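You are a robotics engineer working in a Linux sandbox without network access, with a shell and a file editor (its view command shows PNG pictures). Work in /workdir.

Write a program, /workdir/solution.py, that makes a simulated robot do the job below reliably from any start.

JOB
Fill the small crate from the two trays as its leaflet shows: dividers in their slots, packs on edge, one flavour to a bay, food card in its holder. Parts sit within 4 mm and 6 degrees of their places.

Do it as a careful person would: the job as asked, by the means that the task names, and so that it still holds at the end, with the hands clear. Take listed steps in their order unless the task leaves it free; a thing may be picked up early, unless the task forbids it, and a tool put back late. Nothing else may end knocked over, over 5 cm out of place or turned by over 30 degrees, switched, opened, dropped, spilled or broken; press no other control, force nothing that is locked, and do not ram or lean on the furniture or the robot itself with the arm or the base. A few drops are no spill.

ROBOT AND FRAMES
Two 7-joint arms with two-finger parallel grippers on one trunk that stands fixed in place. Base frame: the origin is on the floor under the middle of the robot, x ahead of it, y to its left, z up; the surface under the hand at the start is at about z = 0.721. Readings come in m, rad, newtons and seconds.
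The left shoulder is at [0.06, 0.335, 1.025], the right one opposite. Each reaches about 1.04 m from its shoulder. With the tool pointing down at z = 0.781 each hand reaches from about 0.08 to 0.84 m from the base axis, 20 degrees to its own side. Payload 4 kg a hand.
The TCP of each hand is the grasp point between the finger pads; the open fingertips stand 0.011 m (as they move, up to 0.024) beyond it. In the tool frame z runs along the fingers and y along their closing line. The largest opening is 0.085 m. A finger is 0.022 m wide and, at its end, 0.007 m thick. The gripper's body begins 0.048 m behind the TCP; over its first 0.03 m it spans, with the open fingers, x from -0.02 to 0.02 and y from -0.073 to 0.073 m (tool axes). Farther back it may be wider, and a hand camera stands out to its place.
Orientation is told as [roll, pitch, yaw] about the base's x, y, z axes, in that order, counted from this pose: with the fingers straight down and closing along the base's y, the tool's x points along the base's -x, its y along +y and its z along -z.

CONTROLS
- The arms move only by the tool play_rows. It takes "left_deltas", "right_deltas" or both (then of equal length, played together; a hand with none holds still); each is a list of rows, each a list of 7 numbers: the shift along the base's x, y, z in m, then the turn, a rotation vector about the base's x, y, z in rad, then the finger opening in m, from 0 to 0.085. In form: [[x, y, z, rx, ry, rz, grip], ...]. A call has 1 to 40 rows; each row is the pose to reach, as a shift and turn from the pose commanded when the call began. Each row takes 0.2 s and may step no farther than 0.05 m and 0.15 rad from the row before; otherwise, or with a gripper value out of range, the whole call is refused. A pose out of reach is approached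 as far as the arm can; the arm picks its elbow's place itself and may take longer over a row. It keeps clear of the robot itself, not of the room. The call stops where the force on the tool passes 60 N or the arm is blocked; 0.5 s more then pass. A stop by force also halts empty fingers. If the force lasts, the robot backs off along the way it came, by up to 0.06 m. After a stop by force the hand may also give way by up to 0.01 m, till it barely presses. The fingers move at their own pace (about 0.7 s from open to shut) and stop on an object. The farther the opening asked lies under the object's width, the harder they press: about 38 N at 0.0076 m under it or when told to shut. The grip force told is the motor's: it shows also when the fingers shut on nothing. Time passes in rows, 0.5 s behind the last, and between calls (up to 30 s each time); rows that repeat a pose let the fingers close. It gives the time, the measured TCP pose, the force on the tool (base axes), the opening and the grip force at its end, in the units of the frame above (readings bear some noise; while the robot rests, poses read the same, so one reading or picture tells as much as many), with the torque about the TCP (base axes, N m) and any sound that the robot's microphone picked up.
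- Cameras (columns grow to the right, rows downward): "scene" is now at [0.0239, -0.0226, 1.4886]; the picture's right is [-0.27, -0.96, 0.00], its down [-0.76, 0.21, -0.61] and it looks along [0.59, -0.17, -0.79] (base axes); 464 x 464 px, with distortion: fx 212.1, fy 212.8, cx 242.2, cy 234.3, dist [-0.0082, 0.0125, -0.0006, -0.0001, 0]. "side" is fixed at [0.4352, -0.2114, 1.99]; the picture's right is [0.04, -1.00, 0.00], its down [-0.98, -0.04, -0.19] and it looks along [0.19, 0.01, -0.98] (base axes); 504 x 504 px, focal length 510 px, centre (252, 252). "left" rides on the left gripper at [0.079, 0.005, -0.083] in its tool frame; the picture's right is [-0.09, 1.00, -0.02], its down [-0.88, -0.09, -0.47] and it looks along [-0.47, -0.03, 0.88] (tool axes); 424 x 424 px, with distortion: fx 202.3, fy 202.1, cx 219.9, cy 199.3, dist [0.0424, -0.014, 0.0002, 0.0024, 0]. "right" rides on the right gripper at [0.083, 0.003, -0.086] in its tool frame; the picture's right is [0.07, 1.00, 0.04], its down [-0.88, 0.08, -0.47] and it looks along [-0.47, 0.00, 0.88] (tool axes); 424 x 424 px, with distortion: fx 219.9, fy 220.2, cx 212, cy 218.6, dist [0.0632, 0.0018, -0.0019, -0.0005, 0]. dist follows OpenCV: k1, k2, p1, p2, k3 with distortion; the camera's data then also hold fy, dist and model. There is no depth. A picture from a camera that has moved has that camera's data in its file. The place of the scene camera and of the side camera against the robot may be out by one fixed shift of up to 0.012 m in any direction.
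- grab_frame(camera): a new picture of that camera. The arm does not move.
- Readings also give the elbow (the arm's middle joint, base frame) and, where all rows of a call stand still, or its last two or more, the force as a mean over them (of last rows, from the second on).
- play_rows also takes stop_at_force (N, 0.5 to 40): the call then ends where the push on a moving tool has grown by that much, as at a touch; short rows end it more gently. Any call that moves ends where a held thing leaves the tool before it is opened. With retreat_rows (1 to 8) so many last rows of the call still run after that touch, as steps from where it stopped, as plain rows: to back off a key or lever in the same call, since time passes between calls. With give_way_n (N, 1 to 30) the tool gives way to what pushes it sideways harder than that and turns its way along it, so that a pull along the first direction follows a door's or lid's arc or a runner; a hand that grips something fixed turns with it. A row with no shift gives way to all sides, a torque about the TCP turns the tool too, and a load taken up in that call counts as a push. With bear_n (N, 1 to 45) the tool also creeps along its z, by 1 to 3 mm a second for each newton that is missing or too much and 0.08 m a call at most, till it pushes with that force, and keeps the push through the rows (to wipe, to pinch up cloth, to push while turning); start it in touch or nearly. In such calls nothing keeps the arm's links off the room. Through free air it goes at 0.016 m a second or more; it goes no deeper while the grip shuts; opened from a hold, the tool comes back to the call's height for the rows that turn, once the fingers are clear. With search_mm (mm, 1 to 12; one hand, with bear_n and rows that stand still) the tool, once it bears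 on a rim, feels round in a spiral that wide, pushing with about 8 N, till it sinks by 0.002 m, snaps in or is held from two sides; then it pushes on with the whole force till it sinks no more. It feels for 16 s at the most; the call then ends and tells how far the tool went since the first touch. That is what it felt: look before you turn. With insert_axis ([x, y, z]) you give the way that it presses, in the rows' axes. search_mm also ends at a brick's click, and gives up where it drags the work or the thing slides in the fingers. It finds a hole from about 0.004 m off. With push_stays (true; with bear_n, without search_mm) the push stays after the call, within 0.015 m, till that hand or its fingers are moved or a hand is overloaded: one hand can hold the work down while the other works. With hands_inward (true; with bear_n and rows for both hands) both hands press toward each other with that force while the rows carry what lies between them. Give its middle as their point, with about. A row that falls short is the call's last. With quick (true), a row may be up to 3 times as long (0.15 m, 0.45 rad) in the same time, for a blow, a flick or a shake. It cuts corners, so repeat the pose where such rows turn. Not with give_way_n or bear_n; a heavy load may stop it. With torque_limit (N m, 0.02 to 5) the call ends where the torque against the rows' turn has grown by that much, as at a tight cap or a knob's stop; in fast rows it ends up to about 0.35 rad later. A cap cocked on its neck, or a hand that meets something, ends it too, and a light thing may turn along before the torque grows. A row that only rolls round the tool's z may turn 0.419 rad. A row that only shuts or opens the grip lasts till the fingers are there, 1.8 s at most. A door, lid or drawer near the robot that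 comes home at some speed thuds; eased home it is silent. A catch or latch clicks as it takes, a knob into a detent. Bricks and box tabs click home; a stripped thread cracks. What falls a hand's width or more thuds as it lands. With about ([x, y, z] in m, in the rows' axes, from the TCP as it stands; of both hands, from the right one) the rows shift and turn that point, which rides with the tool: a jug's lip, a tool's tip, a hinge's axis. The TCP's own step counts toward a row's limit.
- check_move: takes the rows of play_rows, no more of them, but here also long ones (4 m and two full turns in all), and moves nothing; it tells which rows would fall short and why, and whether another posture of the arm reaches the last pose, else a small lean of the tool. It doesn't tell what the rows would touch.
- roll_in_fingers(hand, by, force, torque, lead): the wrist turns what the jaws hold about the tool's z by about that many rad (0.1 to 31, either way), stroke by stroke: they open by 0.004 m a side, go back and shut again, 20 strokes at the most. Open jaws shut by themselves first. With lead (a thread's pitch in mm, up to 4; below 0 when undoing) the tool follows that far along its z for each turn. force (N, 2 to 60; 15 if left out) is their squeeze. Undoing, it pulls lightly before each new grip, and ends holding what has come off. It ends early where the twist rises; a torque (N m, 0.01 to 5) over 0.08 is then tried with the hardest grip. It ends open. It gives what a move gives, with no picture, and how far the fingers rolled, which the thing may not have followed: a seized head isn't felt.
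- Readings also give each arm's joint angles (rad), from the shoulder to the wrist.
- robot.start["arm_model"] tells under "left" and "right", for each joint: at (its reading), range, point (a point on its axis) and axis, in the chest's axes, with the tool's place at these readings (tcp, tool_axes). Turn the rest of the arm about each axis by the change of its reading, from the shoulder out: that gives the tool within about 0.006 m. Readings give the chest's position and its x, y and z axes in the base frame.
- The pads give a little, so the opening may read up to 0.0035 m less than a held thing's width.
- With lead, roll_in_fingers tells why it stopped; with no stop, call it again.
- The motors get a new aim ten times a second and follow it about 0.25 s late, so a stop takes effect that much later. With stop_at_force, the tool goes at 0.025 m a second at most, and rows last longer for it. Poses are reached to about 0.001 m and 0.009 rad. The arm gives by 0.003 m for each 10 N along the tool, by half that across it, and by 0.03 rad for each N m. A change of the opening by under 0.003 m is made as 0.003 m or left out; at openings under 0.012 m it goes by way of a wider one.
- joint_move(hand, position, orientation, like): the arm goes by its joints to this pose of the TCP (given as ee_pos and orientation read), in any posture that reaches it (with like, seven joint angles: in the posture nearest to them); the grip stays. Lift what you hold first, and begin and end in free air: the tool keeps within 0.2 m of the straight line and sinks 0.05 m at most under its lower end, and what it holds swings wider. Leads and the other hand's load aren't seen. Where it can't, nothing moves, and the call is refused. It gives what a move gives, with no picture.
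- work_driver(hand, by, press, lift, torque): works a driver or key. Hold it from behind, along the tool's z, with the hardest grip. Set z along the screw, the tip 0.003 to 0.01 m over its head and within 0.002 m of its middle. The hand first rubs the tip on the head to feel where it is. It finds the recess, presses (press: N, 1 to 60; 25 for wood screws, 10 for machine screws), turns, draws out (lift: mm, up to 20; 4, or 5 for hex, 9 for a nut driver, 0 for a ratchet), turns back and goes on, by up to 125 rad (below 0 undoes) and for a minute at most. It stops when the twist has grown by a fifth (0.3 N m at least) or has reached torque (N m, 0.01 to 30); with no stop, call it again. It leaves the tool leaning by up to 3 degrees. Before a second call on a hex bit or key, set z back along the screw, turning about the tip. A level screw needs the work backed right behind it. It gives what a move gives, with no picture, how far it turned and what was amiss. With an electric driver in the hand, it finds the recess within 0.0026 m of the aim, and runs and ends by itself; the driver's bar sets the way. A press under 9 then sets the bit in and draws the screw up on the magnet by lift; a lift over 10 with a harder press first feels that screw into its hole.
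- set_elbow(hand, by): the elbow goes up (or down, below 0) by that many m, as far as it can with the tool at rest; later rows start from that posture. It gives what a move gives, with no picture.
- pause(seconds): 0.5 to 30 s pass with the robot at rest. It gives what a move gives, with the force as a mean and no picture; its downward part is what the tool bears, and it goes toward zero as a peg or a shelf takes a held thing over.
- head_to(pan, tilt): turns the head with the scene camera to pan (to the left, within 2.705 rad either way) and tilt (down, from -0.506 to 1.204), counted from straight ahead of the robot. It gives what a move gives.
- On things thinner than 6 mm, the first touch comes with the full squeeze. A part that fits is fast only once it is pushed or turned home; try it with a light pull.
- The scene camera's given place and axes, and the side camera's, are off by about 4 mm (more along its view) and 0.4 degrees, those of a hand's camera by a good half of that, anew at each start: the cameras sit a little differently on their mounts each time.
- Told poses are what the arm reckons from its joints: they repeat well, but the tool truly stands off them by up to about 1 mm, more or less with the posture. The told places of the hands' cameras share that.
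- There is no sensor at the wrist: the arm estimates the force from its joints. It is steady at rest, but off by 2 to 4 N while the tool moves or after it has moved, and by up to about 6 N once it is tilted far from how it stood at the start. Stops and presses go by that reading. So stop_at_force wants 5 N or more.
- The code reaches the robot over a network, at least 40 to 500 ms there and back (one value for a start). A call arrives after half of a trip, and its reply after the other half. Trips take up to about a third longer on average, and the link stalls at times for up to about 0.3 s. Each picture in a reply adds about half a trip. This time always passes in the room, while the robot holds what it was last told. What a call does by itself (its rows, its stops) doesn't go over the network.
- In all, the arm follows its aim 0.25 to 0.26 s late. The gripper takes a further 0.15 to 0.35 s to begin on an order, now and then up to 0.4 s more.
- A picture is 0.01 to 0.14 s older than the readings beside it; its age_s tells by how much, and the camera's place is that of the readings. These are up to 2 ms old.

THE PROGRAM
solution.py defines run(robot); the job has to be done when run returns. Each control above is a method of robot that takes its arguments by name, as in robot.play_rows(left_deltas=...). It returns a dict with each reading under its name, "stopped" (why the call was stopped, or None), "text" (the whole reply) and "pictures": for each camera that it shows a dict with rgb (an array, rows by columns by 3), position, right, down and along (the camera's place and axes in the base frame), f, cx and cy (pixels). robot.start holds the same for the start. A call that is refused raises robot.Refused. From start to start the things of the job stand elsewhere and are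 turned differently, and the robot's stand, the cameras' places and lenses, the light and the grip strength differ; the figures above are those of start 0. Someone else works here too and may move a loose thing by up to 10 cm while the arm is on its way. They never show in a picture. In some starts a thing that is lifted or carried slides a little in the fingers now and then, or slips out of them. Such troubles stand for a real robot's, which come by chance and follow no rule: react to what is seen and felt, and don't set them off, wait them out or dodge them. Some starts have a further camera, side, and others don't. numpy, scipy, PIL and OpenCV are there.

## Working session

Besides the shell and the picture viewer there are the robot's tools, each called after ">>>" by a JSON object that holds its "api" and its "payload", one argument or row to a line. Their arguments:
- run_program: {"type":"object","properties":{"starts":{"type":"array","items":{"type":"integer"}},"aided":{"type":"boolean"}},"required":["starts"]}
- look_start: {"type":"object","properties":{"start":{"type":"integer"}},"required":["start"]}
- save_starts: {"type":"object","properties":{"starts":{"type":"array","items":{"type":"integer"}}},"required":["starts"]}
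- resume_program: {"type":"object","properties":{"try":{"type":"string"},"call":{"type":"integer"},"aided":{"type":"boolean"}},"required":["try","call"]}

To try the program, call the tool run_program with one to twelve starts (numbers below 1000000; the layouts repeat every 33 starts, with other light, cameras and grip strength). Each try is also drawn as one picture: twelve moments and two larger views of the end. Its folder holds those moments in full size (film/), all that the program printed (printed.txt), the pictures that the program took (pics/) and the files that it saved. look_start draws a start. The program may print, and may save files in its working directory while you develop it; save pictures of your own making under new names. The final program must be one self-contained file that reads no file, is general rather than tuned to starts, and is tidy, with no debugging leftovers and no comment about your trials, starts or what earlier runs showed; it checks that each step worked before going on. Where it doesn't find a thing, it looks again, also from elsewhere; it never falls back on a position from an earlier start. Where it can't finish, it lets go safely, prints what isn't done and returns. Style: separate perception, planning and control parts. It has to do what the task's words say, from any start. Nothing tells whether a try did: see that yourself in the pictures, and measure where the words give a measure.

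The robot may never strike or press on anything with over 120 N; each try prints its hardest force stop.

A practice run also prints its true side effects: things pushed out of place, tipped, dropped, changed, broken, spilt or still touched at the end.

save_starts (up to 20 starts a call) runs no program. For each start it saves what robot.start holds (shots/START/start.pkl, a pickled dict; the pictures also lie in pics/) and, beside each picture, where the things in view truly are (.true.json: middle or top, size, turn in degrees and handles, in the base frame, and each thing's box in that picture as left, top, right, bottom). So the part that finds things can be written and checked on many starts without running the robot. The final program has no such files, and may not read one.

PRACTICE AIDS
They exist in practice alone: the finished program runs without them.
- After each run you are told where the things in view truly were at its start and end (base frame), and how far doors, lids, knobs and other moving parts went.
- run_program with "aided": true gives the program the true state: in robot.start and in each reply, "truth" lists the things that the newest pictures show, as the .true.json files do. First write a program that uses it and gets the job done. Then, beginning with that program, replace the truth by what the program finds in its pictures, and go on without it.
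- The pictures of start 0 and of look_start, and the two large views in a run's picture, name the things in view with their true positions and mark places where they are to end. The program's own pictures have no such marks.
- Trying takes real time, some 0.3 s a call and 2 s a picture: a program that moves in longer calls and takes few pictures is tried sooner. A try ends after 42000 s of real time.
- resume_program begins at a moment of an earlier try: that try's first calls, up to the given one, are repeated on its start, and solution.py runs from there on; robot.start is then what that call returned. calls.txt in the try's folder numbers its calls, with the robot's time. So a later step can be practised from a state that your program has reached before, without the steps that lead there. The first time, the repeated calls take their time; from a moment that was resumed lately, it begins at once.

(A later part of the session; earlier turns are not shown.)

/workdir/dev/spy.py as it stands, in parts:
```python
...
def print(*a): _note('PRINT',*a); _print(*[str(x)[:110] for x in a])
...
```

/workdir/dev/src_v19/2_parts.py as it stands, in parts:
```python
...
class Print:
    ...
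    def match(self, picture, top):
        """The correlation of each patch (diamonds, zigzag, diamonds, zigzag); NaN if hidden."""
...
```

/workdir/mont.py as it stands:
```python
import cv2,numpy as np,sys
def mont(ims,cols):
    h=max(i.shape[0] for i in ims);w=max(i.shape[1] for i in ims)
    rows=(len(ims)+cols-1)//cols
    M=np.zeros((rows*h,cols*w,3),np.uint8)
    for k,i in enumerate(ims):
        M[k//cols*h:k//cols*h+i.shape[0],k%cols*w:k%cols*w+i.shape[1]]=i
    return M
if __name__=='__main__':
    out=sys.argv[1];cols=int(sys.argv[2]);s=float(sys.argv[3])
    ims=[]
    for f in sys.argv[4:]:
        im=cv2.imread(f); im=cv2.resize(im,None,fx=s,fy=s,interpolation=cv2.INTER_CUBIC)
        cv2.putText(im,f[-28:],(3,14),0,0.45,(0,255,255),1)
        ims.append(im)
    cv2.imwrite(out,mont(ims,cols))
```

```bash
cd /workdir && cat src/5_plan.py src/6_control.py
```

```text
# ======================================================================================
# Planning: grasps and routes
# ======================================================================================

@dataclass(eq=False)
class Carrier:
    """The crate, a tray, or the footing of a single divider or card."""
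    frame: np.ndarray
    is_tray: bool = False
    spots: list = field(default_factory=list)

    def add(self, local, shape, **contents):
        self.spots.append(Spot(self, local, shape, **contents))
        return self.spots[-1]


@dataclass(eq=False)
class Spot:
    """Somewhere for a part to stand, with the kind of part that it holds and that it wants."""
    carrier: Carrier
    local: np.ndarray
    shape: Shape
    holds: str = None
    wants: str = None
    name: str = None
    nearer: "Spot" = None

    @property
    def top(self):
        return self.carrier.frame @ self.local


# The hand leans back along the part by `lean` and takes it `ahead` of its middle.
Hold = namedtuple("Hold", "arm lean ahead")
# For a pack that stands far off, the hand comes and goes tipped by `side`, tips the pack over its
# near foot by `tilt` and grips it with `twist` left between the two. `flip` turns the hand round.
Way = namedtuple("Way", "flip side tilt twist")
Stations = namedtuple("Stations", "above astride gripping drawn lifted")
Transfer = namedtuple("Transfer", "source target hold pick place cost")

CLEARANCE = 0.015
HOVER = 0.04
DRAW = TRAY_RIB + 0.009


def in_hand(shape, lean, ahead=0.0):
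    """The pose of a gripped part in the hand's frame."""
    return np.linalg.inv(pose((ahead, 0, -shape.grip_depth), lean=lean))


def divider_offset(picture):
    """How far ahead of its middle to grip a divider for this camera to see past its far end."""
    step = 0.001
    edge = grid(DIVIDER.length / 2 + np.arange(-0.02, 0.008, step), [0])
    _, seen = picture.sample(apply(picture.hand @ in_hand(DIVIDER, DIVIDER.least_lean), edge))
    return step * (~seen).sum()


def room_to_open(hand, neighbours):
    """How far the fingers may open at this pose and still pass the parts that stand beside them."""
    offsets = [(spot.shape, *abs(relative(spot.top, hand)[:2, 3])) for spot in neighbours]
    return min((2 * (across - FINGER_BODY) - shape.thickness for shape, along, across in offsets
                if along < shape.length / 2 + 0.7 * FINGER_WIDTH), default=WIDE_OPEN)


def stations(top, shape, hold, way, crate):
    """The hand poses for taking the part up from this pose, or for setting it down there.

    The part's lower half rises plumb over its seat, so that it drops back in if it slips.
    """
    def tipped(side, *pivot):
        return top @ pose(pivot, side=side) @ pose(np.negative(pivot))

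    def hand(part, twist=0.0):
        half = (0, 0, -shape.grip_depth / 2)
        return part @ pose(half, side=twist) @ pose(half, lean=hold.lean)

    def aloft(side, height):
        return raised(hand(tipped(side, 0, 0, -0.75 * shape.height)), height)

    top = top @ pose(heading=way.flip) @ pose((hold.ahead, 0, 0))
    astride = hand(top, way.side)
    above = shifted(astride, (top @ pose(side=way.side))[:3, 2] * (HOVER + shape.grip_depth))
    on_its_foot = tipped(way.tilt, 0, -np.sign(way.side) * shape.thickness / 2, -shape.height)
    rise = crate[2, 3] + RIM_HEIGHT + CLEARANCE + shape.height - top[2, 3]
    return Stations(above, astride, hand(on_its_foot, way.twist),
                    aloft(way.tilt + way.twist, DRAW), aloft(way.side, rise))


class Planner:
    """Finds the transfers that bring a part to its place, by way of free spots if need be."""

    LEANS = np.arange(0, 46, 5) * DEG

    # The most side, tilt and twist, in degrees, for setting down and for taking up.
    UPRIGHT, INTO_TRAY = (0, 0, 0), (4, 4, 0)
    HEMMED_IN, FREE_TO_TIP, STANDING_FREE = (8, 4, 2), (28, 11, 12), (28, 0, 28)

    def __init__(self, crate, divider_offsets):
        self.crate, self.divider_offsets = crate, divider_offsets
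        self.way = cache(self._way)
        self.transfer = cache(self._transfer)

    def _way(self, spot, hold, limits):
        """The cost and the least tipped way to reach the spot."""
        most_side, most_tilt, most_twist = limits
        options = []
        for flip in (0, np.pi):
            across = (spot.top @ pose(heading=flip))[:3, 1]
            unit = np.sign(across @ (spot.top[:3, 3] - SHOULDERS[hold.arm])) * DEG

            def reaches(names, *degrees):
                way = Way(flip, *(unit * np.array(degrees)))
                at = stations(spot.top, spot.shape, hold, way, self.crate)
                return all(reachable(hold.arm, getattr(at, name), self.crate) for name in names)

            grips = [(min(tip, most_tilt), max(tip - most_tilt, 0))
                     for tip in range(most_tilt + most_twist + 1)]
            grip = next((g for g in grips if reaches(("gripping", "drawn"), sum(g), *g)), None)
            side = grip and next((side for side in range(sum(grip), most_side + 1)
                                  if reaches(("above", "astride", "lifted"), side, *grip)), None)
            if side is not None:
                options.append((0.1 * (side + grip[0]) + 0.6 * grip[1],
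                                Way(flip, *(unit * np.array([side, *grip])))))
        return min(options, default=None)

    def _transfer(self, source, target, free_to_tip):
        if source.carrier.is_tray:
            taking = self.FREE_TO_TIP if free_to_tip else self.HEMMED_IN
        else:
            taking = self.STANDING_FREE if source.shape is PACK else self.UPRIGHT
        setting = self.INTO_TRAY if target.carrier.is_tray else self.UPRIGHT
        options = []
        for arm, lean in product(SHOULDERS, self.LEANS[self.LEANS >= source.shape.least_lean]):
            hold = Hold(arm, lean, self.divider_offsets[arm] if source.shape is DIVIDER else 0.0)
            place = self.way(target, hold, setting)
            pick = place and self.way(source, hold, taking)
            if pick:
                stretch = sum(np.linalg.norm(spot.top[:3, 3] - SHOULDERS[arm])
                              for spot in (source, target))
                cost = 3 + pick[0] + 2 * place[0] + 2.5 * lean ** 2 + stretch
                options.append(Transfer(source, target, hold, pick[1], place[1], cost))
        return min(options, key=lambda option: option.cost, default=None)

    def route(self, target, stock, stands, most=5):
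        """The cheapest transfers that fill the target from the stock; None if there are none.

        Free spots of the stock may be refilled; on the stands only the wanted part may rest.
        """
        spots = stock + stands
        queue, known, order = [(0, 0, tuple(spot.holds for spot in spots), [])], set(), 0
        while queue:
            cost, _, state, route = heappop(queue)
            if route and route[-1].target is target:
                return route
            if state in known or len(route) == most:
                continue
            known.add(state)
            holds = dict(zip(spots, state))
            for source, goal in self._moves(holds, target):
                step = self.transfer(source, goal, holds.get(source.nearer) is None)
                if step:
                    after, order = {**holds, source: None, goal: holds[source]}, order + 1
                    heappush(queue, (cost + step.cost, order,
                                     tuple(after[spot] for spot in spots), route + [step]))
        return None

    @staticmethod
    def _moves(holds, target):
        """The wanted parts may go anywhere; those in their way go to free slots of a tray."""
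        free = [spot for spot, kind in holds.items() if kind is None and spot.shape is PACK]
        for source in [spot for spot, kind in holds.items() if kind == target.wants]:
            yield from ((source, goal) for goal in [target] + free * (source.shape is PACK))
            while holds.get(source.nearer) is not None:
                source = source.nearer
                yield from ((source, goal) for goal in free if goal.carrier.is_tray)


def lay_out(crate):
    """The parts' places in the leaflet's order, and the middles of the bays as stands."""
    divider_top, pack_top = CRATE_FLOOR + DIVIDER.height, CRATE_FLOOR + PACK.height
    places = [crate.add(pose((0, y, divider_top)), DIVIDER, wants=DIVIDER.name,
                        name=f"divider {number}") for number, y in enumerate(SLOTS_Y, 1)]
    places += [crate.add(pose((0, y + (2 - number) * BAY_PITCH, pack_top)), PACK, wants=flavour,
                         name=f"{flavour} pack {number}")
               for flavour, y in zip(FLAVOURS, BAYS_Y) for number in (1, 2, 3)]
    places.append(crate.add(pose((HOLDER_X, 0, HOLDER_TOP), np.pi / 2), CARD, wants=CARD.name,
                            name=CARD.name))
    return places, [crate.add(pose((0, y, pack_top)), PACK) for y in BAYS_Y]


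# ======================================================================================
# Control
# ======================================================================================

class Trouble(Exception):
    """A step did not work; the message says what was seen or felt."""


class Slip(Trouble):
    """The held part has left the fingers."""


class Arm:
    """One arm with its gripper and camera, moved by hand poses."""

    TOOL = pose((0, 0, TIP_BEYOND_TCP)) @ np.diag([1.0, -1, -1, 1])
    DOWN = np.diag([-1.0, 1, -1])
    PLAIN_POSTURE = [0.0, 0.4, 0.0, 1.5, 0.0, 1.4, 0.0]
    SHORT = "out of reach"

    def __init__(self, robot, name):
        self.robot, self.name = robot, name
        self.reply, self.stopped = robot.start, ""
        self.opening = min(self.width, WIDE_OPEN)
        self.mount, self.white = np.zeros(6), np.ones(3)
        self._take_bearings()

    def _take_bearings(self):
        """Take the measured pose for the commanded one, and the heading from the wrist's joint."""
        self.aim, self.free_moves = self.hand, 1
        model = self.robot.start["arm_model"][self.name]
        by_joint = -np.sign(np.dot(model["axis"][6], model["tool_axes"][2])) * self.joints[6]
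        self.heading = by_joint + wrap(heading_of(self.hand) - by_joint)

    @property
    def joints(self):
        return self.reply[f"{self.name}_joint angles"]

    @property
    def width(self):
        return self.reply[f"{self.name}_gripper_width"]

    @property
    def squeeze(self):
        return self.reply[f"{self.name}_grasp_force"]

    @property
    def hand(self):
        """The measured hand pose."""
        tool = pose(self.reply[f"{self.name}_ee_pos"])
        turn = Rotation.from_euler("xyz", self.reply[f"{self.name}_orientation"])
        tool[:3, :3] = turn.as_matrix() @ self.DOWN
        return tool @ np.linalg.inv(self.TOOL)

    def look(self):
        data = self.robot.grab_frame(camera=self.name)["pictures"][self.name]
        return Picture(data, self.hand, self.width, self.mount, self.white)

    def _path(self, start, heading, target, step):
        """Poses on the way: the wrist goes straight, so it stays within reach."""
        first = np.r_[heading, angles_of(start)[1:]]
        last = angles_of(target)
        sweep = np.linalg.norm(last - first)
        length = distance(start, target) + 0.05 * sweep
        count = int(np.ceil(max(length / step, sweep / (3 * step), 1)))
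        shares = np.arange(1, count + 1) / count
        if step > 0.012:
            speeds = np.r_[0.4, np.ones(count), 0.4]
            shares = np.cumsum(speeds) / speeds.sum()
        path = []
        for share in shares:
            wrist = wrist_of(start) + (wrist_of(target) - wrist_of(start)) * share
            hand = pose(wrist, *(first + (last - first) * share)) @ pose((0, 0, -HAND_LENGTH))
            hand[2, 3] = start[2, 3] + (target[2, 3] - start[2, 3]) * share
            path.append(hand)
        return path

    def _aim_after_stop(self, path):
        """The commanded pose: on the path where the robot says so, else where the hand is."""
        hand = self.hand
        if "on the row's line" not in self.stopped:
            return hand
        return min((between(first, second, share) for first, second in zip(path, path[1:])
                    for share in np.linspace(0, 1, 21)),
                   key=lambda aim: np.hypot(distance(aim, hand),
                                            0.05 * np.linalg.norm(turn_between(aim, hand))))

    def _mend_aim(self):
        """After a stop the commanded pose is only roughly known; each free move tells it better."""
        self.free_moves += 1
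        self.aim = between(self.aim, self.hand, max(1 / self.free_moves, 0.1))

    def _play(self, path, **options):
        """Play the poses; False where the hand was stopped or fell short."""
        for first in range(0, len(path), 40):
            chunk, start = path[first:first + 40], self.aim
            rows = [[*map(float, (hand @ self.TOOL - start @ self.TOOL)[:3, 3]),
                     *map(float, turn_between(start, hand)), float(self.opening)]
                    for hand in chunk]
            try:
                self.reply = self.robot.play_rows(**{f"{self.name}_deltas": rows}, **options)
            except self.robot.Refused as refusal:
                self.stopped = f"refused: {refusal}"
                return False
            self.stopped = self.reply["stopped"] or (
                self.SHORT if self.SHORT in self.reply["text"] else "")
            self.aim = self._aim_after_stop([start] + chunk) if self.stopped else chunk[-1]
            for hand in chunk + [self.aim]:
                self.heading += wrap(heading_of(hand) - self.heading)
            if self.stopped:
                self.free_moves = 0
                return False
        return True

    def move(self, *targets, opening=None, step=0.036, **options):
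        """Go through the hand poses; False where the hand did not get to the last one."""
        if opening is not None:
            self.opening = opening
        path, start, heading = [], self.aim, self.heading
        for target in targets:
            path += self._path(start, heading, target, step)
            start, heading = target, heading_of(target)
        arrived = self._play(path + path[-1:], **options)
        if arrived and not options:
            self._mend_aim()
        return arrived

    def set_opening(self, opening):
        self.opening = opening
        return self._play([self.aim] * 5)

    def open_afresh(self, opening):
        """Open from shut: the fingers move by whole millimetres from where they last stopped."""
        return self.set_opening(0.0) and self.set_opening(opening)

    def travel(self, target, height, opening=None):
        """Go to the pose, crossing over at this height at least."""
        corners = [at_height(hand, height) for hand in (self.aim, target)
                   if hand[2, 3] < height - 0.004]
        return self.move(*corners, target, opening=opening)

    def withdraw(self, height):
        """Rise to this height in the plane of the finger pads."""
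        hand = self.aim
        up = np.array([0, 0, 1]) - hand[:3, 1] * hand[2, 1]
        return self.move(shifted(hand, up / up[2] * max(height - hand[2, 3], 0)), step=0.012)

    def park(self, height):
        """Go to the parking pose, and there unwind the shoulder if it has swung far round."""
        home = parking_pose(self.name)
        if distance(self.hand, home) > 0.01:
            self.travel(home, height)
        if self.stopped in ("", self.SHORT) and (abs(self.joints[0]) > 1.6 or self.joints[1] < 0):
            self.withdraw(home[2, 3])
            tool = home @ self.TOOL
            turn = Rotation.from_matrix(tool[:3, :3] @ self.DOWN).as_euler("xyz")
            with suppress(self.robot.Refused):
                self.reply = self.robot.joint_move(
                    hand=self.name, position=tool[:3, 3].tolist(), orientation=turn.tolist(),
                    like=self.PLAIN_POSTURE)
                self._take_bearings()


class Arms:
    """Both arms; one works while the other waits out of the way."""

    def __init__(self, robot):
        self.arms = {name: Arm(robot, name) for name in SHOULDERS}
        self.height = TABLE_GUESS + 0.16
        self.working = None

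    def working_first(self):
        return sorted(self.arms, key=lambda name: name != self.working)

    def use(self, name):
        self.park(*(other for other in self.arms if other != name))
        self.working = name
        return self.arms[name]

    def park(self, *names):
        for name in names or self.arms:
            self.arms[name].park(self.height)
```

```bash
cd /workdir && cat src/7_survey.py src/4_reach.py
```

```text
# ======================================================================================
# Keeping track of the work
# ======================================================================================

# Views for the left arm, mirrored for the right: the x and y aimed at in the crate's frame, the
# heading, the height of the fingertips over the rim and the lean, with angles in degrees.
CRATE_VIEWS = ((0, 0.03, 0, 0.16, 0), (0, 0.10, 0, 0.10, 25), (0, 0.10, 55, 0.08, 0),
               (0, 0.10, -45, 0.09, 0), (0, 0.08, -90, 0.14, 20), (0, 0.12, -90, 0.10, -10))
RACK_VIEWS = ((-0.125, 0.04, -90, 0.09, 0), (-0.255, 0.04, -90, 0.09, 0), (-0.19, 0.06, 0, 0.11, 0))
TRAY_VIEWS = ((-0.10, 0.36, -90, 0.17, 0), (0.02, 0.37, -90, 0.15, 0))
SIDES = {"left": 1, "right": -1}

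# Each further look for a thing is taken from other places and searches farther round.
Look = namedtuple("Look", "shift reach turn levels")
LOOKS = (Look((0, 0, 0), 0.0, 0.0, (0, TRAY_RIB)),
         Look((0.04, 0.06, 0.02), 0.10, 16 * DEG, (0, TRAY_RIB)),
         Look((-0.05, -0.06, 0.02), 0.10, 16 * DEG, (0, TRAY_RIB, 0.008, -0.008)))


def restock(known, packs):
    """A tray with these packs, which keeps the free slots of the known one."""
    slots = [pack.top for pack in packs]
    if known and packs:
        def misfit(motion):
            agreed = sum(distance(motion @ spot.top, pack.top) < 0.012 for spot, pack
                         in product(known.spots, packs) if spot.holds == pack.flavour)
            return distance(motion @ known.frame, known.frame) - agreed

        motion = min((rigid_fit([spot.top], slots[:1]) for spot in known.spots), key=misfit)
        slots += [motion @ spot.top for spot in known.spots
                  if all(distance(motion @ spot.top, pack.top) > 0.025 for pack in packs)]
    elif known:
        slots = [spot.top for spot in known.spots]
    order = sorted(range(len(slots)), key=lambda index: slots[index][0, 3])
    tray = Carrier(slots[order[len(order) // 2]], is_tray=True)
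    for index in order:
        tray.add(relative(tray.frame, slots[index]), PACK,
                 holds=packs[index].flavour if index < len(packs) else None,
                 nearer=tray.spots[-1] if tray.spots else None)
    return tray


def alone(top, shape, kind):
    """The spot of a part that stands by itself."""
    return Carrier(top).add(np.eye(4), shape, holds=kind)


def misplacement(top, place):
    """How far a part stands off its place, as a share of what the job allows."""
    turn = np.linalg.norm(turn_between(facing(top, place.top), place.top))
    return max(distance(top, place.top) / ALLOWED_SHIFT, turn / ALLOWED_TURN)


class Bench:
    """Where the crate and the parts are, kept up to date by the cameras."""

    def __init__(self, robot, arms):
        self.robot, self.arms = robot, arms
        self.crate = Carrier(pose((WORK_AHEAD, 0, TABLE_GUESS)))
        self.places, self.stands = lay_out(self.crate)
        self.trays, self.racked, self.strays, self.doubted = {}, [], [], []
        self.layout, self.divider_offsets = None, {}

    @property
    def stock(self):
        """The trays' slots, full or free, and the parts that stand by themselves."""
        return ([spot for tray in self.trays.values() for spot in tray.spots]
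                + [spot for spot in self.racked + self.strays if spot.holds])

    def knows_every_part(self):
        spots = self.places + self.stands + self.stock
        return sum(spot.holds is not None for spot in spots) == len(self.places)

    def wanted(self, shape):
        """The kinds of the parts of this shape that the crate's places still want."""
        return [place.wants for place in self.places if place.shape is shape and not place.holds]

    def views(self, name, table, frame):
        """Pictures by one hand from those views of the table that it reaches."""
        side, pictures = SIDES[name], []
        for x, y, heading, standoff, lean in table:
            hand = view_pose(name, apply(frame, (x, y * side, RIM_HEIGHT)),
                             heading_of(frame) + heading * side * DEG, standoff, lean * DEG, frame)
            if hand is not None:
                arm = self.arms.use(name)
                arm.travel(hand, self.arms.height, WIDE_OPEN)
                pictures.append(arm.look())
        return pictures

    def survey(self, doubtful=None):
        """Look at everything, and see whether the doubtful place has got its part."""
        pictures = self.find_crate()
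        if doubtful:
            doubtful.holds = doubtful.wants if self.inspect(doubtful, pictures[-1:]) else None
        self.strays = [alone(top, DIVIDER, DIVIDER.name) for top in self.stray_dividers(pictures)]
        count = len(self.wanted(DIVIDER) + self.wanted(CARD)) - len(self.strays)
        self.racked = self.seek(RACK_VIEWS, self.racked_parts, count)
        packs = self.stray_packs(pictures)
        count = len(self.wanted(PACK)) - len(packs)
        self.take_in_packs(packs + self.seek(TRAY_VIEWS, self.tray_packs, count))

    def spot_crate(self):
        """The crate's rough pose from the head, which turns if it does not see it."""
        guess = pose((WORK_AHEAD, 0, self.crate.frame[2, 3]))
        for head in (None, (0.0, 0.9), (0.5, 0.9), (-0.5, 0.9)):
            if head:
                self.robot.head_to(pan=head[0], tilt=head[1])
            scene = [Picture(self.robot.grab_frame(camera="scene")["pictures"]["scene"])]
            crate, _ = search_crate(scene, guess, (0.25, 0.42), 40 * DEG, 0.016)
            crate, score = search_crate(scene, crate, (0.03, 0.03), 6 * DEG, 0.004)
            if score > 0.45:
                return crate
        raise Trouble("the small crate is not to be seen")

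    def find_crate(self):
        """Fit the crate and calibrate the hands' cameras on its rim; gives the pictures."""
        for look, enough in zip(LOOKS, (0.75, 0.65, 0.5)):
            self.arms.park()
            crate = self.spot_crate()
            groups = [self.views(name, CRATE_VIEWS, shifted(crate, look.shift)) for name in SIDES]
            pictures = sum(groups, [])
            if not all(groups):
                continue
            crate, _ = search_crate(pictures, crate, (0.04, 0.032), 4 * DEG, 0.004,
                                    span(0.02, 0.004))
            crate, mounts, share = RIM.calibrate(groups, crate)
            if share > enough:
                break
        else:
            raise Trouble("the hands' cameras do not show the crate's rim")
        self.crate.frame = crate
        self.layout = crate if self.layout is None else at_height(self.layout, crate[2, 3])
        self.arms.height = crate[2, 3] + RIM_HEIGHT + 0.04
        for arm, mount, group in zip(self.arms.arms.values(), mounts, groups):
            arm.mount, arm.white = mount, white_of(group)
            self.divider_offsets[arm.name] = divider_offset(group[0])
            for picture in group:
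                picture.white = arm.white
        return pictures

    def seek(self, table, find, count):
        """What a finder sees from the table's views, looking again while it is short of count."""
        found = []
        for look in LOOKS:
            if len(found) < count:
                pictures = {name: self.views(name, table, shifted(self.layout, look.shift))
                            for name in self.arms.working_first()}
                found = max(found, find(pictures, look), key=len)
        return found

    def over_crate(self, top):
        return not apart(top, self.crate.frame, RIM_OUTER)

    def is_placed(self, top, shape):
        return any(distance(top, place.top) < 0.012 for place in self.places
                   if place.holds and place.shape is shape)

    def stray_dividers(self, pictures):
        """Poses of the dividers that two pictures show in the crate but not in their slots."""
        if not self.wanted(DIVIDER):
            return []
        level = raised(self.crate.frame, CRATE_FLOOR + DIVIDER.height)
        found = [pair for picture in pictures
                 if abs(heading_of(relative(level, picture.hand))) < 20 * DEG
                 for pair in find_dividers_across(picture, level)]
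        return [top for _, top in keep_best(found, DIVIDER_GAPS) if not self.is_placed(top, DIVIDER)
                and sum(distance(top, other) < 0.005 for _, other in found) > 1]

    def stray_packs(self, pictures):
        """The packs that stand in the crate but not in their places, each paired with no tray."""
        level = raised(self.crate.frame, CRATE_FLOOR + PACK.height)
        return [(fit_pack(pictures, top, flavour, ON_THE_LEVEL), None) for _, top, flavour
                in find_packs(pictures, level, (0.03, RIM_INNER[1] - 0.008), 10 * DEG)
                if not self.is_placed(top, PACK)]

    def racked_parts(self, pictures, look):
        """The spots of the card and the dividers that wait in front of the crate."""
        spots = []
        for shape in filter(self.wanted, (CARD, DIVIDER)):
            level = self.layout @ pose((-0.195, 0, shape.rest_top), np.pi / 2)
            found = find_thin_parts(sum(pictures.values(), []), level,
                                    np.add((0.16, 0.07), look.reach), 9 * DEG + look.turn, shape)
            least = 0.38 if shape is CARD else 0.27
            tops = [top for score, top in found if score > least and not self.over_crate(top)
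                    and all(apart(top, spot.top, (0.1, 0.006)) for spot in spots)]
            spots += [alone(top, shape, shape.name) for top in tops[:len(self.wanted(shape))]]
        return spots

    def tray_packs(self, pictures, look):
        """The packs beside the crate, each with its tray; one too high or too low is in none."""
        packs = []
        for name, side in SIDES.items():
            level = self.layout @ pose((-0.06, 0.36 * side, PACK.rest_top), np.pi / 2)
            found = [pack for height in look.levels for pack in find_packs(
                pictures[name], raised(level, height), np.add((0.11, 0.22), look.reach),
                16 * DEG + look.turn) if not self.over_crate(pack.top)]
            for _, top, flavour in keep_best(found, PACK_GAPS):
                if abs((top - level)[2, 3]) > 0.001:
                    top = fit_pack(pictures[name], top, flavour, AT_ANY_HEIGHT).top
                tray = name if abs((top - level)[2, 3]) < 0.005 else None
                if tray:
                    top = at_height(top, level[2, 3])
                packs.append((fit_pack(pictures[name], top, flavour, ON_THE_LEVEL), tray))
        return packs

    def take_in_packs(self, packs):
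        """Note the (pack, tray) pairs; of more than the crate wants, the most plainly seen."""
        wanted, kept = self.wanted(PACK), {tray: [] for tray in (None, *SIDES)}
        for pack, tray in sorted(packs, key=lambda pair: -pair[0].score):
            if pack.flavour in wanted:
                wanted.remove(pack.flavour)
                kept[tray].append(pack)
        self.strays += [alone(pack.top, PACK, pack.flavour) for pack in kept[None]]
        self.trays = {name: restock(self.trays.get(name), kept[name])
                      for name in SIDES if kept[name] or name in self.trays}

    def follow_crate(self, picture, guess=None):
        """Refit the crate to a hand's picture; False unless it shows a long and a short side."""
        guess = self.crate.frame if guess is None else guess
        for windows in ((2, 2), (6, 3, 2)):
            crate = RIM.fit(picture, guess, windows)
            if (RIM.support(picture, crate) >= (30, 22)).all():
                self.crate.frame = crate
                return True
        return False

    def regain_crate(self, picture):
        """Find the crate in a hand's picture after it has been moved."""
        crate, _ = search_crate([picture], self.crate.frame, (0.12, 0.12), 24 * DEG, 0.008)
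        crate, _ = search_crate([picture], crate, (0.012, 0.012), 3 * DEG, 0.003)
        return self.follow_crate(picture, crate)

    @staticmethod
    def follow_tray(picture, tray):
        """Refit a tray to the packs in a hand's picture, and give those packs' own poses."""
        seen = {}
        for _, top, flavour in find_packs([picture], tray.frame, (0.025, 0.19), 4 * DEG):
            for spot in tray.spots:
                if spot.holds == flavour and abs(relative(spot.top, top)[1, 3]) < 0.016:
                    top = fit_pack([picture], top, flavour, ON_THE_LEVEL).top
                    seen[spot] = facing(top, spot.top)
        if seen:
            tray.frame = rigid_fit([spot.top for spot in seen], seen.values()) @ tray.frame
        return seen

    def locate(self, picture, spot):
        """The pose of the part at this spot, or None where the picture does not show it."""
        if spot.carrier.is_tray:
            return self.follow_tray(picture, spot.carrier).get(spot)
        if spot.shape is not PACK:
            found = find_strips([picture], spot.top, (0, 0.007), 2.4 * DEG, spot.shape,
                                0.4 if spot.wants else 0.25)
            return found[0][1] if found else None
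        for _, top, flavour in find_packs([picture], spot.top, (0.012, 0.011), 4 * DEG):
            if flavour == (spot.holds or spot.wants):
                return fit_pack([picture], top, flavour, ON_THE_LEVEL).top
        return None

    def seems_shifted(self, picture, top, shape):
        """Whether a thin part seems moved along its length; not if it was found there anew."""
        if (shape is PACK or strip_ends_there(picture, top, shape)
                or any(distance(top, other) < 0.006 for other in self.doubted)):
            return False
        self.doubted.append(top)
        return True

    def sightings(self, place, pictures):
        """The last of the pictures, then new ones of a place in the crate, which join them."""
        yield from pictures[-1:]
        x, y = place.local[:2, 3]
        along = -np.degrees(heading_of(place.local))
        for name in sorted(SIDES, key=lambda name: -SIDES[name] * place.top[1, 3]):
            for aside, lean in ((0.0, 0), (-0.02, 20)):
                view = (x, y * SIDES[name] + aside, along, 0.07, lean)
                for picture in self.views(name, [view], self.crate.frame):
                    pictures.append(picture)
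                    yield picture

    def inspect(self, place, pictures):
        """Whether the right part sits in this place; in doubt it is seen from several sides."""
        shares = []
        for picture in self.sightings(place, pictures):
            self.follow_crate(picture)
            top = self.locate(picture, place)
            if top is not None:
                shares.append(misplacement(top, place))
                if np.median(shares) < 0.75:
                    break
        return bool(shares) and np.median(shares) < 1


# ======================================================================================
# Planning: reach and views
# ======================================================================================

def wrist_of(hand):
    return hand[:3, 3] + hand[:3, 2] * HAND_LENGTH


def reachable(arm, hand, crate=None, margin=0.006):
    """Whether the arm, elbow up, holds this hand pose within its joints' ranges."""
    wrist = wrist_of(hand)
    line = wrist - SHOULDERS[arm]
    length = np.linalg.norm(line)
    if not 0.30 < length < UPPER_ARM + FOREARM - margin:
        return False
    if crate is not None and not inside_workspace(apply(np.linalg.inv(crate), wrist)):
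        return False
    line = line / length
    up = np.array([0, 0, 1.0]) - line * line[2]
    along = (UPPER_ARM ** 2 - FOREARM ** 2 + length ** 2) / (2 * length)
    rise = np.sqrt(max(UPPER_ARM ** 2 - along ** 2, 0))
    forearm = (line * (length - along) - up / np.linalg.norm(up) * rise) / FOREARM
    x, y, z = forearm @ hand[:3, :3]
    bend, roll = np.arccos(np.clip(-z, -1, 1)), np.arctan2(y, x)
    return 20 * DEG < bend < 110 * DEG and abs(roll) < 140 * DEG


def inside_workspace(point):
    """The room over the rack, the trays and the crate, for a wrist (crate's frame)."""
    return point[0] < 0.14 and -0.50 < point[1] < 0.62


def view_pose(arm, target, heading, standoff, lean, crate):
    """A hand pose whose camera sees the target, tipped no more than the arm's reach asks."""
    away = (target - SHOULDERS[arm]) * (1, 1, 0)
    axis = np.cross(away / np.linalg.norm(away), (0, 0, 1))
    for tip in np.arange(0, 56, 2) * DEG:
        hand = pose(target, heading, lean=lean)
        hand[:3, :3] = Rotation.from_rotvec(axis * tip).as_matrix() @ hand[:3, :3]
        hand = hand @ pose((-0.04, 0, standoff))
        hand[2, 3] = max(hand[2, 3], target[2] + 0.06)
        if reachable(arm, hand, crate, margin=0.015):
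            return hand
    return None


def sighting_poses(arm, hover, picture, crate):
    """Hand poses level with the hovering one that show a long and a short side of the rim.

    The picture tells what the gripper and its load hide. The nearest poses come first.
    """
    points = apply(crate, grid(np.linspace(-0.12, 0, 7), span(0.2, 0.02))).reshape(-1, 3)
    for shift in sorted((points - hover[:3, 3]) * (1, 1, 0), key=np.linalg.norm):
        hand = shifted(hover, shift)
        if (reachable(arm, hand, margin=0.002)
                and RIM.in_view(picture, picture.hand @ relative(hand, crate)).min() >= 52):
            yield hand


def parking_pose(arm):
    """Out of the other arm's way, with the upper arm well off the upright, where it may flip."""
    return pose((0.35, SHOULDERS[arm][1] * 1.5, 1.0), lean=-15 * DEG)
```

```bash
cd /workdir && ls runs | tail -5; ls runs/070* | head -30; cat dev/vv.py dev/n.sh dev/mkt.sh dev/meas.py
```

```text
070_start858
070_start872
070_start877
070_start879
070_start881
runs/070_start849:
calls.txt
film
film.png
log00.pkl
log01.pkl
log02.pkl
log03.pkl
log04.pkl
log05.pkl
notes.txt
pics
printed.txt
solution.py

runs/070_start858:
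calls.txt
film
film.png
log00.pkl
log01.pkl
log02.pkl
notes.txt
pics
printed.txt
solution.py

runs/070_start872:
calls.txt
film
exec(open('dev/d.py').read())
def entry(run,i):
    d=pickle.load(open(f'runs/{run}/log{i//50:02d}.pkl','rb'))[i%50]
    q=d['p']; q['clear']=np.unpackbits(q['clear']).reshape(q['rgb'].shape[:2]); d['p']=mk(q); return d
def runname(r): return r if '_' in r else sorted(glob.glob(f'runs/*_start{r}/log00.pkl'))[-1][5:-10]
if sys.argv[0].endswith('vv.py'):
    s=float(sys.argv[2]); ims=[]
    for a in sys.argv[3:]:
        r,I=a.split(':')
        for i in I.split(','):
            im=cv2.resize(show(entry(runname(r),int(i))['p'].rgb,.8),None,fx=s,fy=s,interpolation=cv2.INTER_CUBIC); cv2.putText(im,r+':'+i,(3,14),0,.5,(0,255,255),1); ims.append(im)
    if os.path.exists('v/a.png'): os.remove('v/a.png')
    cv2.imwrite('v/a.png',mont(ims,int(sys.argv[1])))
#!/bin/sh
sed 's/|-\?0.0 -\?0.0 -\?0.0//; s/ 0.0 -0.0 t0//; s/\[ *-\?0\. *-\?0\. *-\?0\. *-\?0\.\]/./g; s/-0\.0\b/0/g; s/\b0\.0\b/0/g; s/stopped in //; s/the force on the tool changed by as much as[ a-z]*/FORCE/; s/the held thing left the tool; the commanded p[a-z]*/SLIP/; s/  */ /g'| cut -c1-150
#!/bin/sh
cd /workdir; cat src/*.py $1 > solution.py; python -c "import solution"
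import sys,numpy as np
K='DDDDFvspcsovpcp'; B=dict(s=156,p=78,v=0,c=-78,o=-156)
for line in sys.stdin:
    s,rest=line.split(':'); A=np.array([[float(x) for x in t.split()] for t in rest.split(',')]); h=A[0,2]+90; c,n=np.cos(np.radians(h)),np.sin(np.radians(h))
    E=[];T=[]
    for k,a in zip(K,A[1:]):
        d=a[:2]-A[0,:2]; x,y=c*d[0]+n*d[1]-4,-n*d[0]+c*d[1]
        P=[(0,v) for v in(117,39,-39,-117)] if k=='D' else [(-116.5,0)] if k=='F' else [(0,B[k]+j*24.3) for j in(-1,0,1)]
        E.append(min(np.hypot(x-p,y-q) for p,q in P)); T.append(abs((a[2]-h+45)%90-45))
    print(s,len(E),'worst %.1f mm (%s), %d deg'%(max(E),K[np.argmax(E)],max(T)))
```

```bash
cd /workdir && for f in runs/*/calls.txt; do n=$(grep -c "left the tool" $f); d=$(dirname $f); s=$(grep -h "slipped" $d/printed.txt 2>/dev/null | cut -c1-80 | tr '\n' ';'); [ -n "$s" ] && echo "$(basename $d) calls=$(wc -l < $f) $s => $(tail -1 $d/printed.txt | cut -c1-40)"; done | cut -c1-260
```

```text
012_start1 calls=341 the pack slipped out while lifting;the pack slipped out while lifting; => 
012_start19 calls=376 the pack slipped out while lifting; => the pack slipped out while lifting
012_start26 calls=163 the divider slipped out while lifting;the pack slipped out while lifting; => 
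012_start6 calls=362 the pack slipped out while lifting;the food card slipped out while lifting; => 
013_start13 calls=614 strawberry pack 3: the pack slipped out while lifting;orange pack 3: the pack slipped out while lifting; => Not in place: orange pack 3.
013_start26 calls=349 divider 3: the divider slipped out while lifting; => The crate is filled.
013_start6 calls=1790 divider 1: the divider slipped out while bringing a divider in;divider 1: the divider slipped out while lifting;divider 3: the divider slipped out while lowering;pandan pack 1: the pack slipped out while lifting; => Not in place: divider 
014_start6 calls=1075 divider 1: the divider slipped out while carrying; => Not in place: divider 2, divider 3, divi
019_start100 calls=686 divider 2: the divider slipped out while bringing a divider in;strawberry pack 1: the pack slipped out while lifting; => Not in place: vanilla pack 3.
019_start120 calls=924 pandan pack 1: the pack slipped out while lifting; => Not in place: strawberry pack 3, pandan 
019_start122 calls=343 strawberry pack 1: the pack slipped out while lifting; => The crate is filled.
019_start129 calls=350 strawberry pack 2: the pack slipped out while lifting;strawberry pack 2: the pack slipped out while lifting; => The crate is filled.
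019_start131 calls=1331 pandan pack 3: the pack slipped out while carrying; => Not in place: pandan pack 3, vanilla pac
019_start99 calls=447 divider 2: the divider slipped out while lifting;divider 4: the divider slipped out while lifting; => The crate is filled.
032_start100 calls=356 divider 3: the divider slipped out while lifting;strawberry pack 3: the pack slipped out while lifting; => The crate is filled.
032_start118 calls=1083 strawberry pack 3: the pack slipped out while lifting; => Not in place: pandan pack 1, pandan pack
032_start120 calls=656 pandan pack 2: the pack slipped out while lifting; => Not in place: pandan pack 3.
032_start131 calls=401 strawberry pack 3: the pack slipped out while lifting;pandan pack 2: the pack slipped out while lifting; => The crate is filled.
032_start149 calls=334 divider 2: the divider slipped out while lifting;chocolate pack 2: the pack slipped out while lifting; => The crate is filled.
043_start120 calls=910 pandan pack 3: the pack slipped out while lifting; => Not in place: strawberry pack 3, pandan 
043_start200 calls=469 divider 3: the divider slipped out while lifting; => The crate is filled.
043_start203 calls=362 divider 4: the divider slipped out while lifting;vanilla pack 1: the pack slipped out while lifting; => The crate is filled.
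043_start222 calls=418 chocolate pack 2: the pack slipped out while lifting; => The crate is filled.
048_start118 calls=422 divider 2: the divider slipped out while lifting; => The crate is filled.
048_start120 calls=491 divider 2: the divider slipped out while lowering;divider 3: the divider slipped out while lifting; => The crate is filled.
048_start222 calls=453 divider 4: the divider slipped out while bringing a divider in; => The crate is filled.
049_start401 calls=379 divider 3: the divider slipped out while lifting; => The crate is filled.
049_start406 calls=407 divider 1: the divider slipped out while lifting;orange pack 3: the pack slipped out while lifting; => The crate is filled.
049_start412 calls=488 divider 2: the divider slipped out while bringing a divider in;divider 2: the divider slipped out while lifting;orange pack 3: the pack slipped out while lifting;food card: the food card slipped out while lifting; => The crate is filled.
049_start416 calls=511 divider 3: the divider slipped out while lowering;strawberry pack 1: the pack slipped out while lifting;strawberry pack 1: the pack slipped out while lifting;strawberry pack 3: the pack slipped out while lifting; => The crate is filled.
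049_start420 calls=385 divider 4: the divider slipped out while lifting; => The crate is filled.
049_start424 calls=395 vanilla pack 3: the pack slipped out while lifting;chocolate pack 1: the pack slipped out while lifting; => The crate is filled.
050_start495 calls=418 chocolate pack 2: the pack slipped out while lifting; => The crate is filled.
050_start501 calls=394 pandan pack 3: the pack slipped out while lifting;chocolate pack 3: the pack slipped out while lifting; => The crate is filled.
050_start518 calls=393 vanilla pack 1: the pack slipped out while lifting; => The crate is filled.
050_start525 calls=390 orange pack 2: the pack slipped out while lifting; => The crate is filled.
051_start611 calls=835 strawberry pack 1: the pack slipped out while lifting; => The crate is filled.
052_start600 calls=694 divider 1: the divider slipped out while lifting;divider 3: the divider slipped out while lifting;vanilla pack 2: the pack slipped out while lifting; => The crate is filled.
052_start611 calls=819 divider 3: the divider slipped out while lifting;chocolate pack 3: the pack slipped out while lifting; => The crate is filled.
053_start696 calls=419 strawberry pack 1: the pack slipped out while lowering; => The crate is filled.
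053_start697 calls=443 strawberry pack 1: the pack slipped out while carrying; => The crate is filled.
053_start704 calls=408 pandan pack 3: the pack slipped out while lifting;chocolate pack 3: the pack slipped out while lifting; => The crate is filled.
053_start707 calls=447 pandan pack 3: the pack slipped out while lifting; => The crate is filled.
053_start712 calls=666 divider 3: the divider slipped out while lowering;pandan pack 3: the pack slipped out while lifting; => Not in place: pandan pack 3, vanilla pac
053_start714 calls=474 divider 1: the divider slipped out while lifting;divider 2: the divider slipped out while lifting;pandan pack 1: the pack slipped out while lifting;vanilla pack 2: the pack slipped out while lifting; => The crate is filled.
053_start719 calls=463 strawberry pack 1: the pack slipped out while lifting;strawberry pack 1: the pack slipped out while carrying; => The crate is filled.
060_start738 calls=380 pandan pack 2: the pack slipped out while lifting; => The crate is filled.
060_start741 calls=389 chocolate pack 1: the pack slipped out while lifting;food card: the food card slipped out while lifting; => The crate is filled.
062_start840 calls=380 vanilla pack 1: the pack slipped out while lifting; => The crate is filled.
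062_start849 calls=639 vanilla pack 3: the pack slipped out while lifting; => Not in place: vanilla pack 3, chocolate 
069_start7 calls=750 strawberry pack 2: the pack slipped out while lifting;orange pack 2: the pack slipped out while lifting; => The crate is filled.
070_start849 calls=699 divider 3: the divider slipped out while carrying; => Not in place: divider 4, strawberry pack
070_start877 calls=640 divider 3: the divider slipped out while carrying; => Not in place: divider 4, strawberry pack
070_start879 calls=808 food card: the food card slipped out while lifting; => Not in place: food card.
070_start881 calls=400 pandan pack 1: the pack slipped out while lifting; => The crate is filled.
```

```bash
cd /workdir && sed -n 78,92p runs/070_start877/calls.txt | cut -c1-220; echo; sed -n 84,95p runs/070_start849/calls.txt | cut -c1-220; echo;  sed -n 410,420p runs/070_start879/calls.txt | cut -c1-220; cat dev/spy.py
```

```text
78 234.3 s play_rows
79 236.9 s play_rows
80 237.4 s grab_frame
81 243.5 s play_rows
82 245.8 s play_rows
83 248.2 s play_rows
84 248.6 s grab_frame
85 252.6 s play_rows
86 254.9 s play_rows
87 258.1 s play_rows
88 262.4 s play_rows
89 264.8 s play_rows
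90 266.2 s play_rows
91 270.8 s play_rows
92 271.2 s grab_frame

84 240.3 s play_rows
85 242.4 s play_rows
86 242.7 s grab_frame
87 246.4 s play_rows
88 248.6 s play_rows
89 251.6 s play_rows
90 255.9 s play_rows
91 256.2 s grab_frame
92 258.1 s play_rows
93 260.3 s play_rows
94 261.5 s play_rows
95 266.1 s play_rows

410 1001.2 s play_rows
411 1003.2 s play_rows
412 1005.2 s play_rows
413 1005.3 s grab_frame
414 1009.0 s play_rows
415 1011.1 s play_rows
416 1013.9 s play_rows
417 1016.1 s play_rows
418 1017.1 s play_rows
419 1019.1 s play_rows
420 1021.1 s play_rows


# ---- development logging ----
import pickle as _pk, traceback as _tb, time as _time
_LOG=[]; _STATE={}
def _un(p):
    d={k:v for k,v in p.__dict__.items() if k!='grey'}; d['rgb']=d['rgb'].astype(np.uint8); d['clear']=np.packbits(d['clear']>.5); return d
def _v(m): return '%.1f %.1f %.1f|%.1f %.1f %.1f'%(*(m[:3,3]*1e3),*(angles_of(m)/DEG))
def _note(*a): _STATE['f'].write(' '.join(str(x) for x in a)+'\n'); _STATE['f'].flush()
def _ttop(t):
    h={'card divider':.031,'food card':.035}.get(t['name'],.044)
    return pose(np.array(t['centre'])+[0,0,h],t['yaw']*DEG)
def _true(top):
    T=[t for t in _STATE.get('truth') or [] if 'crate' not in t['name']]
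    if not T: return ''
    t=min(T,key=lambda t:distance(_ttop(t),top))
    if distance(_ttop(t),top)>.02: return ''
    return ' TRUE %s %s t%s'%(t['name'][:4],_v(relative(top,facing(_ttop(t),top))),t.get('tilt'))
class _Spy:
    def __init__(s,r): s._r=r; s.start=r.start; s.Refused=r.Refused; s.n=0
    def __getattr__(s,k):
        f=getattr(s._r,k)
        def g(**kw):
            r=f(**kw); s.n+=1; _STATE['call']=s.n
            if 'time' in r: _STATE['time']=r['time']
            if r.get('truth'): _STATE['truth']=r['truth']
            if k=='joint_move': _note('  JOINT_MOVE',s.n,kw['hand'],r['stopped'],r[kw['hand']+'_joint angles'])
            if k=='play_rows':
                _STATE.setdefault('J',[]).append(r['left_joint angles']+r['right_joint angles'])
                h='left' if 'left_deltas' in kw else 'right'
                odd=[l for l in r['text'].split('\n') if any(w in l for w in('reach','sound','thud','left the','slid'))]
                if r['stopped'] or odd: _note('  !',s.n,h,'t',r['time'],(r['stopped'] or '')[:75],[o[:90] for o in odd if o!=r['stopped']],r[h+'_contact_force'],'tip',(apply(np.linalg.inv(_STATE['bench'].crate.frame),r[h+'_ee_pos'])*1e3).round())
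            return r
        return g
def _wrap(cls,name,after):
    f=getattr(cls,name)
    def g(self,*a,**k):
        r=f(self,*a,**k); after(self,r,*a,**k); return r
    setattr(cls,name,g)
def _look(self,p):
    b=_STATE.get('bench'); p.index=len(_LOG)
    _LOG.append(dict(p=_un(p),arm=self.name,time=_STATE.get('time'),call=_STATE['call'],truth=_STATE.get('truth'),crate=b.crate.frame.copy(),width=self.width,squeeze=self.squeeze,tag=_STATE.get('tag')))
_wrap(Arm,'look',_look)
def _bench(s,r,*a):
    _STATE.update(bench=s)
    for p in s.places[:_DONE]: p.holds=p.wants
_wrap(Bench,'__init__',_bench)
_wrap(Rim,'calibrate',lambda s,r,*a:_note('calib share %.2f'%r[2]))
def _survey(s,r,*a,**k):
    _note('survey t',_STATE['time'],'crate',_v(s.crate.frame),*[np.r_[a.mount[:3]*1e3,a.mount[3:]/DEG].round(1) for a in s.arms.arms.values()])
    for sp in s.stock: _note('   ',sp.holds,_v(relative(s.crate.frame,sp.top)),_true(sp.top))
_wrap(Bench,'survey',_survey)
def _handler(s,r,b,t):
    _STATE['tag']=(t.source.holds,t.hold.lean,t.source.top.copy(),t.target.top.copy())
    _note('T call',_STATE['call'],'t',_STATE['time'],t.source.holds,t.hold.arm,'lean',round(t.hold.lean/DEG),*(['ahead',round(t.hold.ahead*1e3)] if t.hold.ahead else []),np.round(np.array(t.pick)/DEG),np.round(np.array(t.place)/DEG),(relative(b.crate.frame,t.source.top)[:2,3]*1e3).round(),'>',(relative(b.crate.frame,t.target.top)[:2,3]*1e3).round())
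_wrap(Handler,'__init__',_handler)
def _flav(p,r,sp):
    k=sp.holds or sp.wants
    return ' s%.2f'%fit_pack([p],r,k,ON_THE_LEVEL).score if k in FLAVOURS else ''
def _locate(s,r,p,sp):
    _LOG[p.index].setdefault('spots',[]).append((sp.holds or sp.wants,sp.top.copy()))
    _note('  locate #%d'%p.index,sp.name or '','NONE' if r is None else _v(relative(sp.top,facing(r,sp.top)))+_flav(p,r,sp)+_true(r))
_wrap(Bench,'locate',_locate)
_mh=Handler.measure_held
def _measure(s,p):
    x=''
    if s.shape is PACK:
        sc,t,_=fit_pack([p],p.hand@s.held,s.kind,IN_THE_FINGERS); x=_v(relative(p.hand@s.grasp,t))+' sc %.2f'%sc
    try: _mh(s,p)
    finally: _note('  held #%d'%p.index,x or _v(relative(s.grasp,s.held)),'w %.1f f %.0f'%(s.arm.width*1e3,s.arm.squeeze)+_true(s.arm.hand@s.grasp))
Handler.measure_held=_measure
_fc=Bench.follow_crate
def _follow(s,p,*a):
    c=s.crate.frame; r=_fc(s,p,*a); _note('  crate #%d'%p.index,r,_v(relative(c,s.crate.frame)),*RIM.support(p,s.crate.frame)); return r
Bench.follow_crate=_follow
def _moved(s,r,*t,**k):
    if r: _STATE.setdefault('err',[]).append((distance(s.hand,t[-1])*1e3,np.linalg.norm(turn_between(s.hand,t[-1]))/DEG,k.get('step',.036)))
_wrap(Arm,'move',_moved)
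_wrap(Arm,'set_opening',lambda s,r,o:.017<o<.0195 and abs(o*1e3%1-.15)<.01 and _note('  grip %.1f: %.1f/%.1f'%(o*1e3,s.width*1e3,s.squeeze),'' if r else 'STOP'))
_print=print
def print(*a): _note('PRINT',*a); _print(*[str(x)[:110] for x in a])
_run=run
def run(robot):
    _STATE['f']=open('notes.txt','w'); _STATE['call']=0
    try: _run(_Spy(robot))
    except Exception: _note(_tb.format_exc()); _print(_tb.format_exc()[-200:])
    e=np.array(_STATE['err']); J=np.array(_STATE['J']).reshape(-1,7); _note('joints',J.min(0).round(1),J.max(0).round(1))
    _note('end t',_STATE.get('time'),'cpu',_time.process_time(),'err',[(k,np.percentile(e[e[:,2]==k,:2],[50,100],axis=0).round(2).ravel().tolist()) for k in (.005,.036) if (e[:,2]==k).any()])
    for i in range(0,len(_LOG),50): _pk.dump(_LOG[i:i+50],open('log%02d.pkl'%(i//50),'wb'))
```

```bash
cd /workdir && cat > dev/sl.py <<'E'
import glob,re,numpy as np,sys
D={}
for f in sorted(glob.glob('runs/*/notes.txt')):
    if int(f[5:8])<int(sys.argv[1]): continue
    kind=None;n=0
    for l in open(f):
        if l.startswith('T call'): kind=l.split()[5]; kind=kind if kind in('divider','food') else 'pack'; n=0
        m=re.match(r'  held #(\d+).*TRUE (\S+) (\S+) (\S+) (\S+)\|(\S+) (\S+) (\S+) t(\S+)',l)
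        if m and kind and n==0:
            n=1; D.setdefault(kind,[]).append((float(m[3]),float(m[5]),float(m[9]) if m[9]!='None' else 0,f[5:-10],m[1]))
for k,v in D.items():
    z=np.array([a[1] for a in v]); print(k,len(v),'median z',np.median(z),[(a[0],a[1],a[2]) for a in v if abs(a[1]-np.median(z))>2.5 or (k!='pack' and a[2]>1)][:40])
E
python dev/sl.py 30; cat dev/d.py | head -40
```

```text
divider 248 median z 0.2 [(0.0, -4.4, 0.0), (0.4, -3.4, 0.0), (-0.6, -2.5, 0.0), (1.0, -3.8, 0.0), (1.8, -4.3, 0.0), (-0.2, -3.6, 0.0), (0.2, -3.7, 0.0), (0.4, -7.3, 0.0), (-0.6, -5.4, 0.0), (1.3, -5.8, 1.0), (-0.9, -3.1, 0.0), (-0.6, -3.9, 1.0), (-0.5, -3.7, 0.0), (0.8, -3.6, 1.0), (-1.0, -9.6, 1.0), (0.1, -11.1, 0.0), (1.0, -3.5, 0.0), (0.6, -4.9, 0.0), (0.5, -2.6, 0.0), (1.9, -4.5, 0.0), (0.1, -5.7, 0.0)]
pack 595 median z 0.1 [(0.7, -5.1, 0.0), (0.9, -11.7, 1.0), (-0.4, -3.5, 0.0), (0.8, -3.7, 1.0), (-0.4, -7.0, 1.0), (-0.8, -4.0, 0.0), (-1.3, -4.0, 0.0), (-0.7, -3.8, 1.0), (-1.1, -6.7, 0.0), (0.0, -5.3, 0.0), (0.3, -4.9, 0.0), (-0.1, -2.5, 0.0), (0.4, -5.1, 0.0), (0.0, -5.2, 1.0), (-0.2, -3.4, 1.0), (-1.0, -4.5, 0.0), (-0.7, -3.0, 1.0), (-1.0, -4.4, 0.0), (-0.8, -4.3, 0.0), (-1.6, -8.0, 0.0), (-0.2, -5.8, 1.0), (0.2, -2.5, 0.0), (-0.0, -3.2, 0.0), (0.1, -4.4, 0.0), (-0.2, -2.7, 0.0), (-0.3, -2.9, 0.0), (-0.5, -3.7, 0.0), (0.2, -6.9, 0.0), (-0.2, -5.7, 0.0), (-0.7, -5.5, 0.0), (0.5, -7.4, 0.0), (-0.3, -6.4, 1.0), (0.1, -6.7, 0.0), (0.5, -7.0, 0.0), (0.3, -4.7, 0.0), (-1.0, -5.2, 1.0), (-0.1, -4.6, 0.0), (-2.2, -12.6, 3.0), (-0.1, -4.1, 1.0), (0.3, -4.3, 3.0)]
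food 57 median z 0.2 [(0.2, -6.5, 0.0), (-0.2, -4.5, 0.0)]
import sys,pickle,time,glob,os; sys.path.insert(0,'.')
exec(''.join(open(f).read() for f in sorted(glob.glob('src/*.py'))))
from mont import mont
np.set_printoptions(precision=2,suppress=True,linewidth=170)
def mk(d):
    p=Picture.__new__(Picture); p.__dict__.update(d); p.rgb=p.rgb.astype(np.float32); p.clear=p.clear.astype(np.float32); p.white=d['tone'][0] if 'tone' in d else d['white']; return p
def un(p):
    d={k:v for k,v in p.__dict__.items() if k!='grey'}; d['rgb']=d['rgb'].astype(np.uint8); d['clear']=d['clear'].astype(np.uint8); return d
def show(im,g=0.7): return (np.clip(im/255.,0,1)**g*255).astype(np.uint8)[:,:,::-1].copy()
def surveys():
    for f in sorted(glob.glob('v/cal_*.pkl')):
        crate,out,T=pickle.load(open(f,'rb')); yield f[6:-4],crate,[(t,mk(d)) for t,d in out],T
def top(t):
    h={'card divider':.031,'food card':.035}.get(t['name'],.044)
    return pose(np.array(t['centre'])+[0,0,h],t['yaw']*DEG)

import json
def truth(s):
    th={}
    for c in ['scene','side','left','right']:
        try:
            for t in json.load(open(f'shots/{s}/pics/000_{c}.true.json'))['things']:
                th[(t['name'],tuple(t['centre']))]=t
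        except FileNotFoundError: pass
    return list(th.values())
def true_crate(T):
    cr=[t for t in T if 'small' in t['name']][0]
    return pose(np.array(cr['centre'])-[0,0,.05],wrap(cr['yaw']+90,180)*DEG)@pose((.004,0,0))
def load(run):
    L=sum((pickle.load(open(f,'rb')) for f in sorted(glob.glob(f'runs/{run}/log*.pkl'))),[])
    for d in L:
        q=d['p']; q['clear']=np.unpackbits(q['clear']).reshape(q['rgb'].shape[:2]); d['p']=mk(q)
    return L
def calibrated(L):
    for h in SIDES:
        last=[d['p'] for d in L if d['arm']==h and d['tag']]
        if last:
            m=relative(last[0].told,last[0].camera)
            for d in L:
                if d['arm']==h and not d['tag']: d['p'].camera=d['p'].told@m; d['p'].white=last[0].white
```

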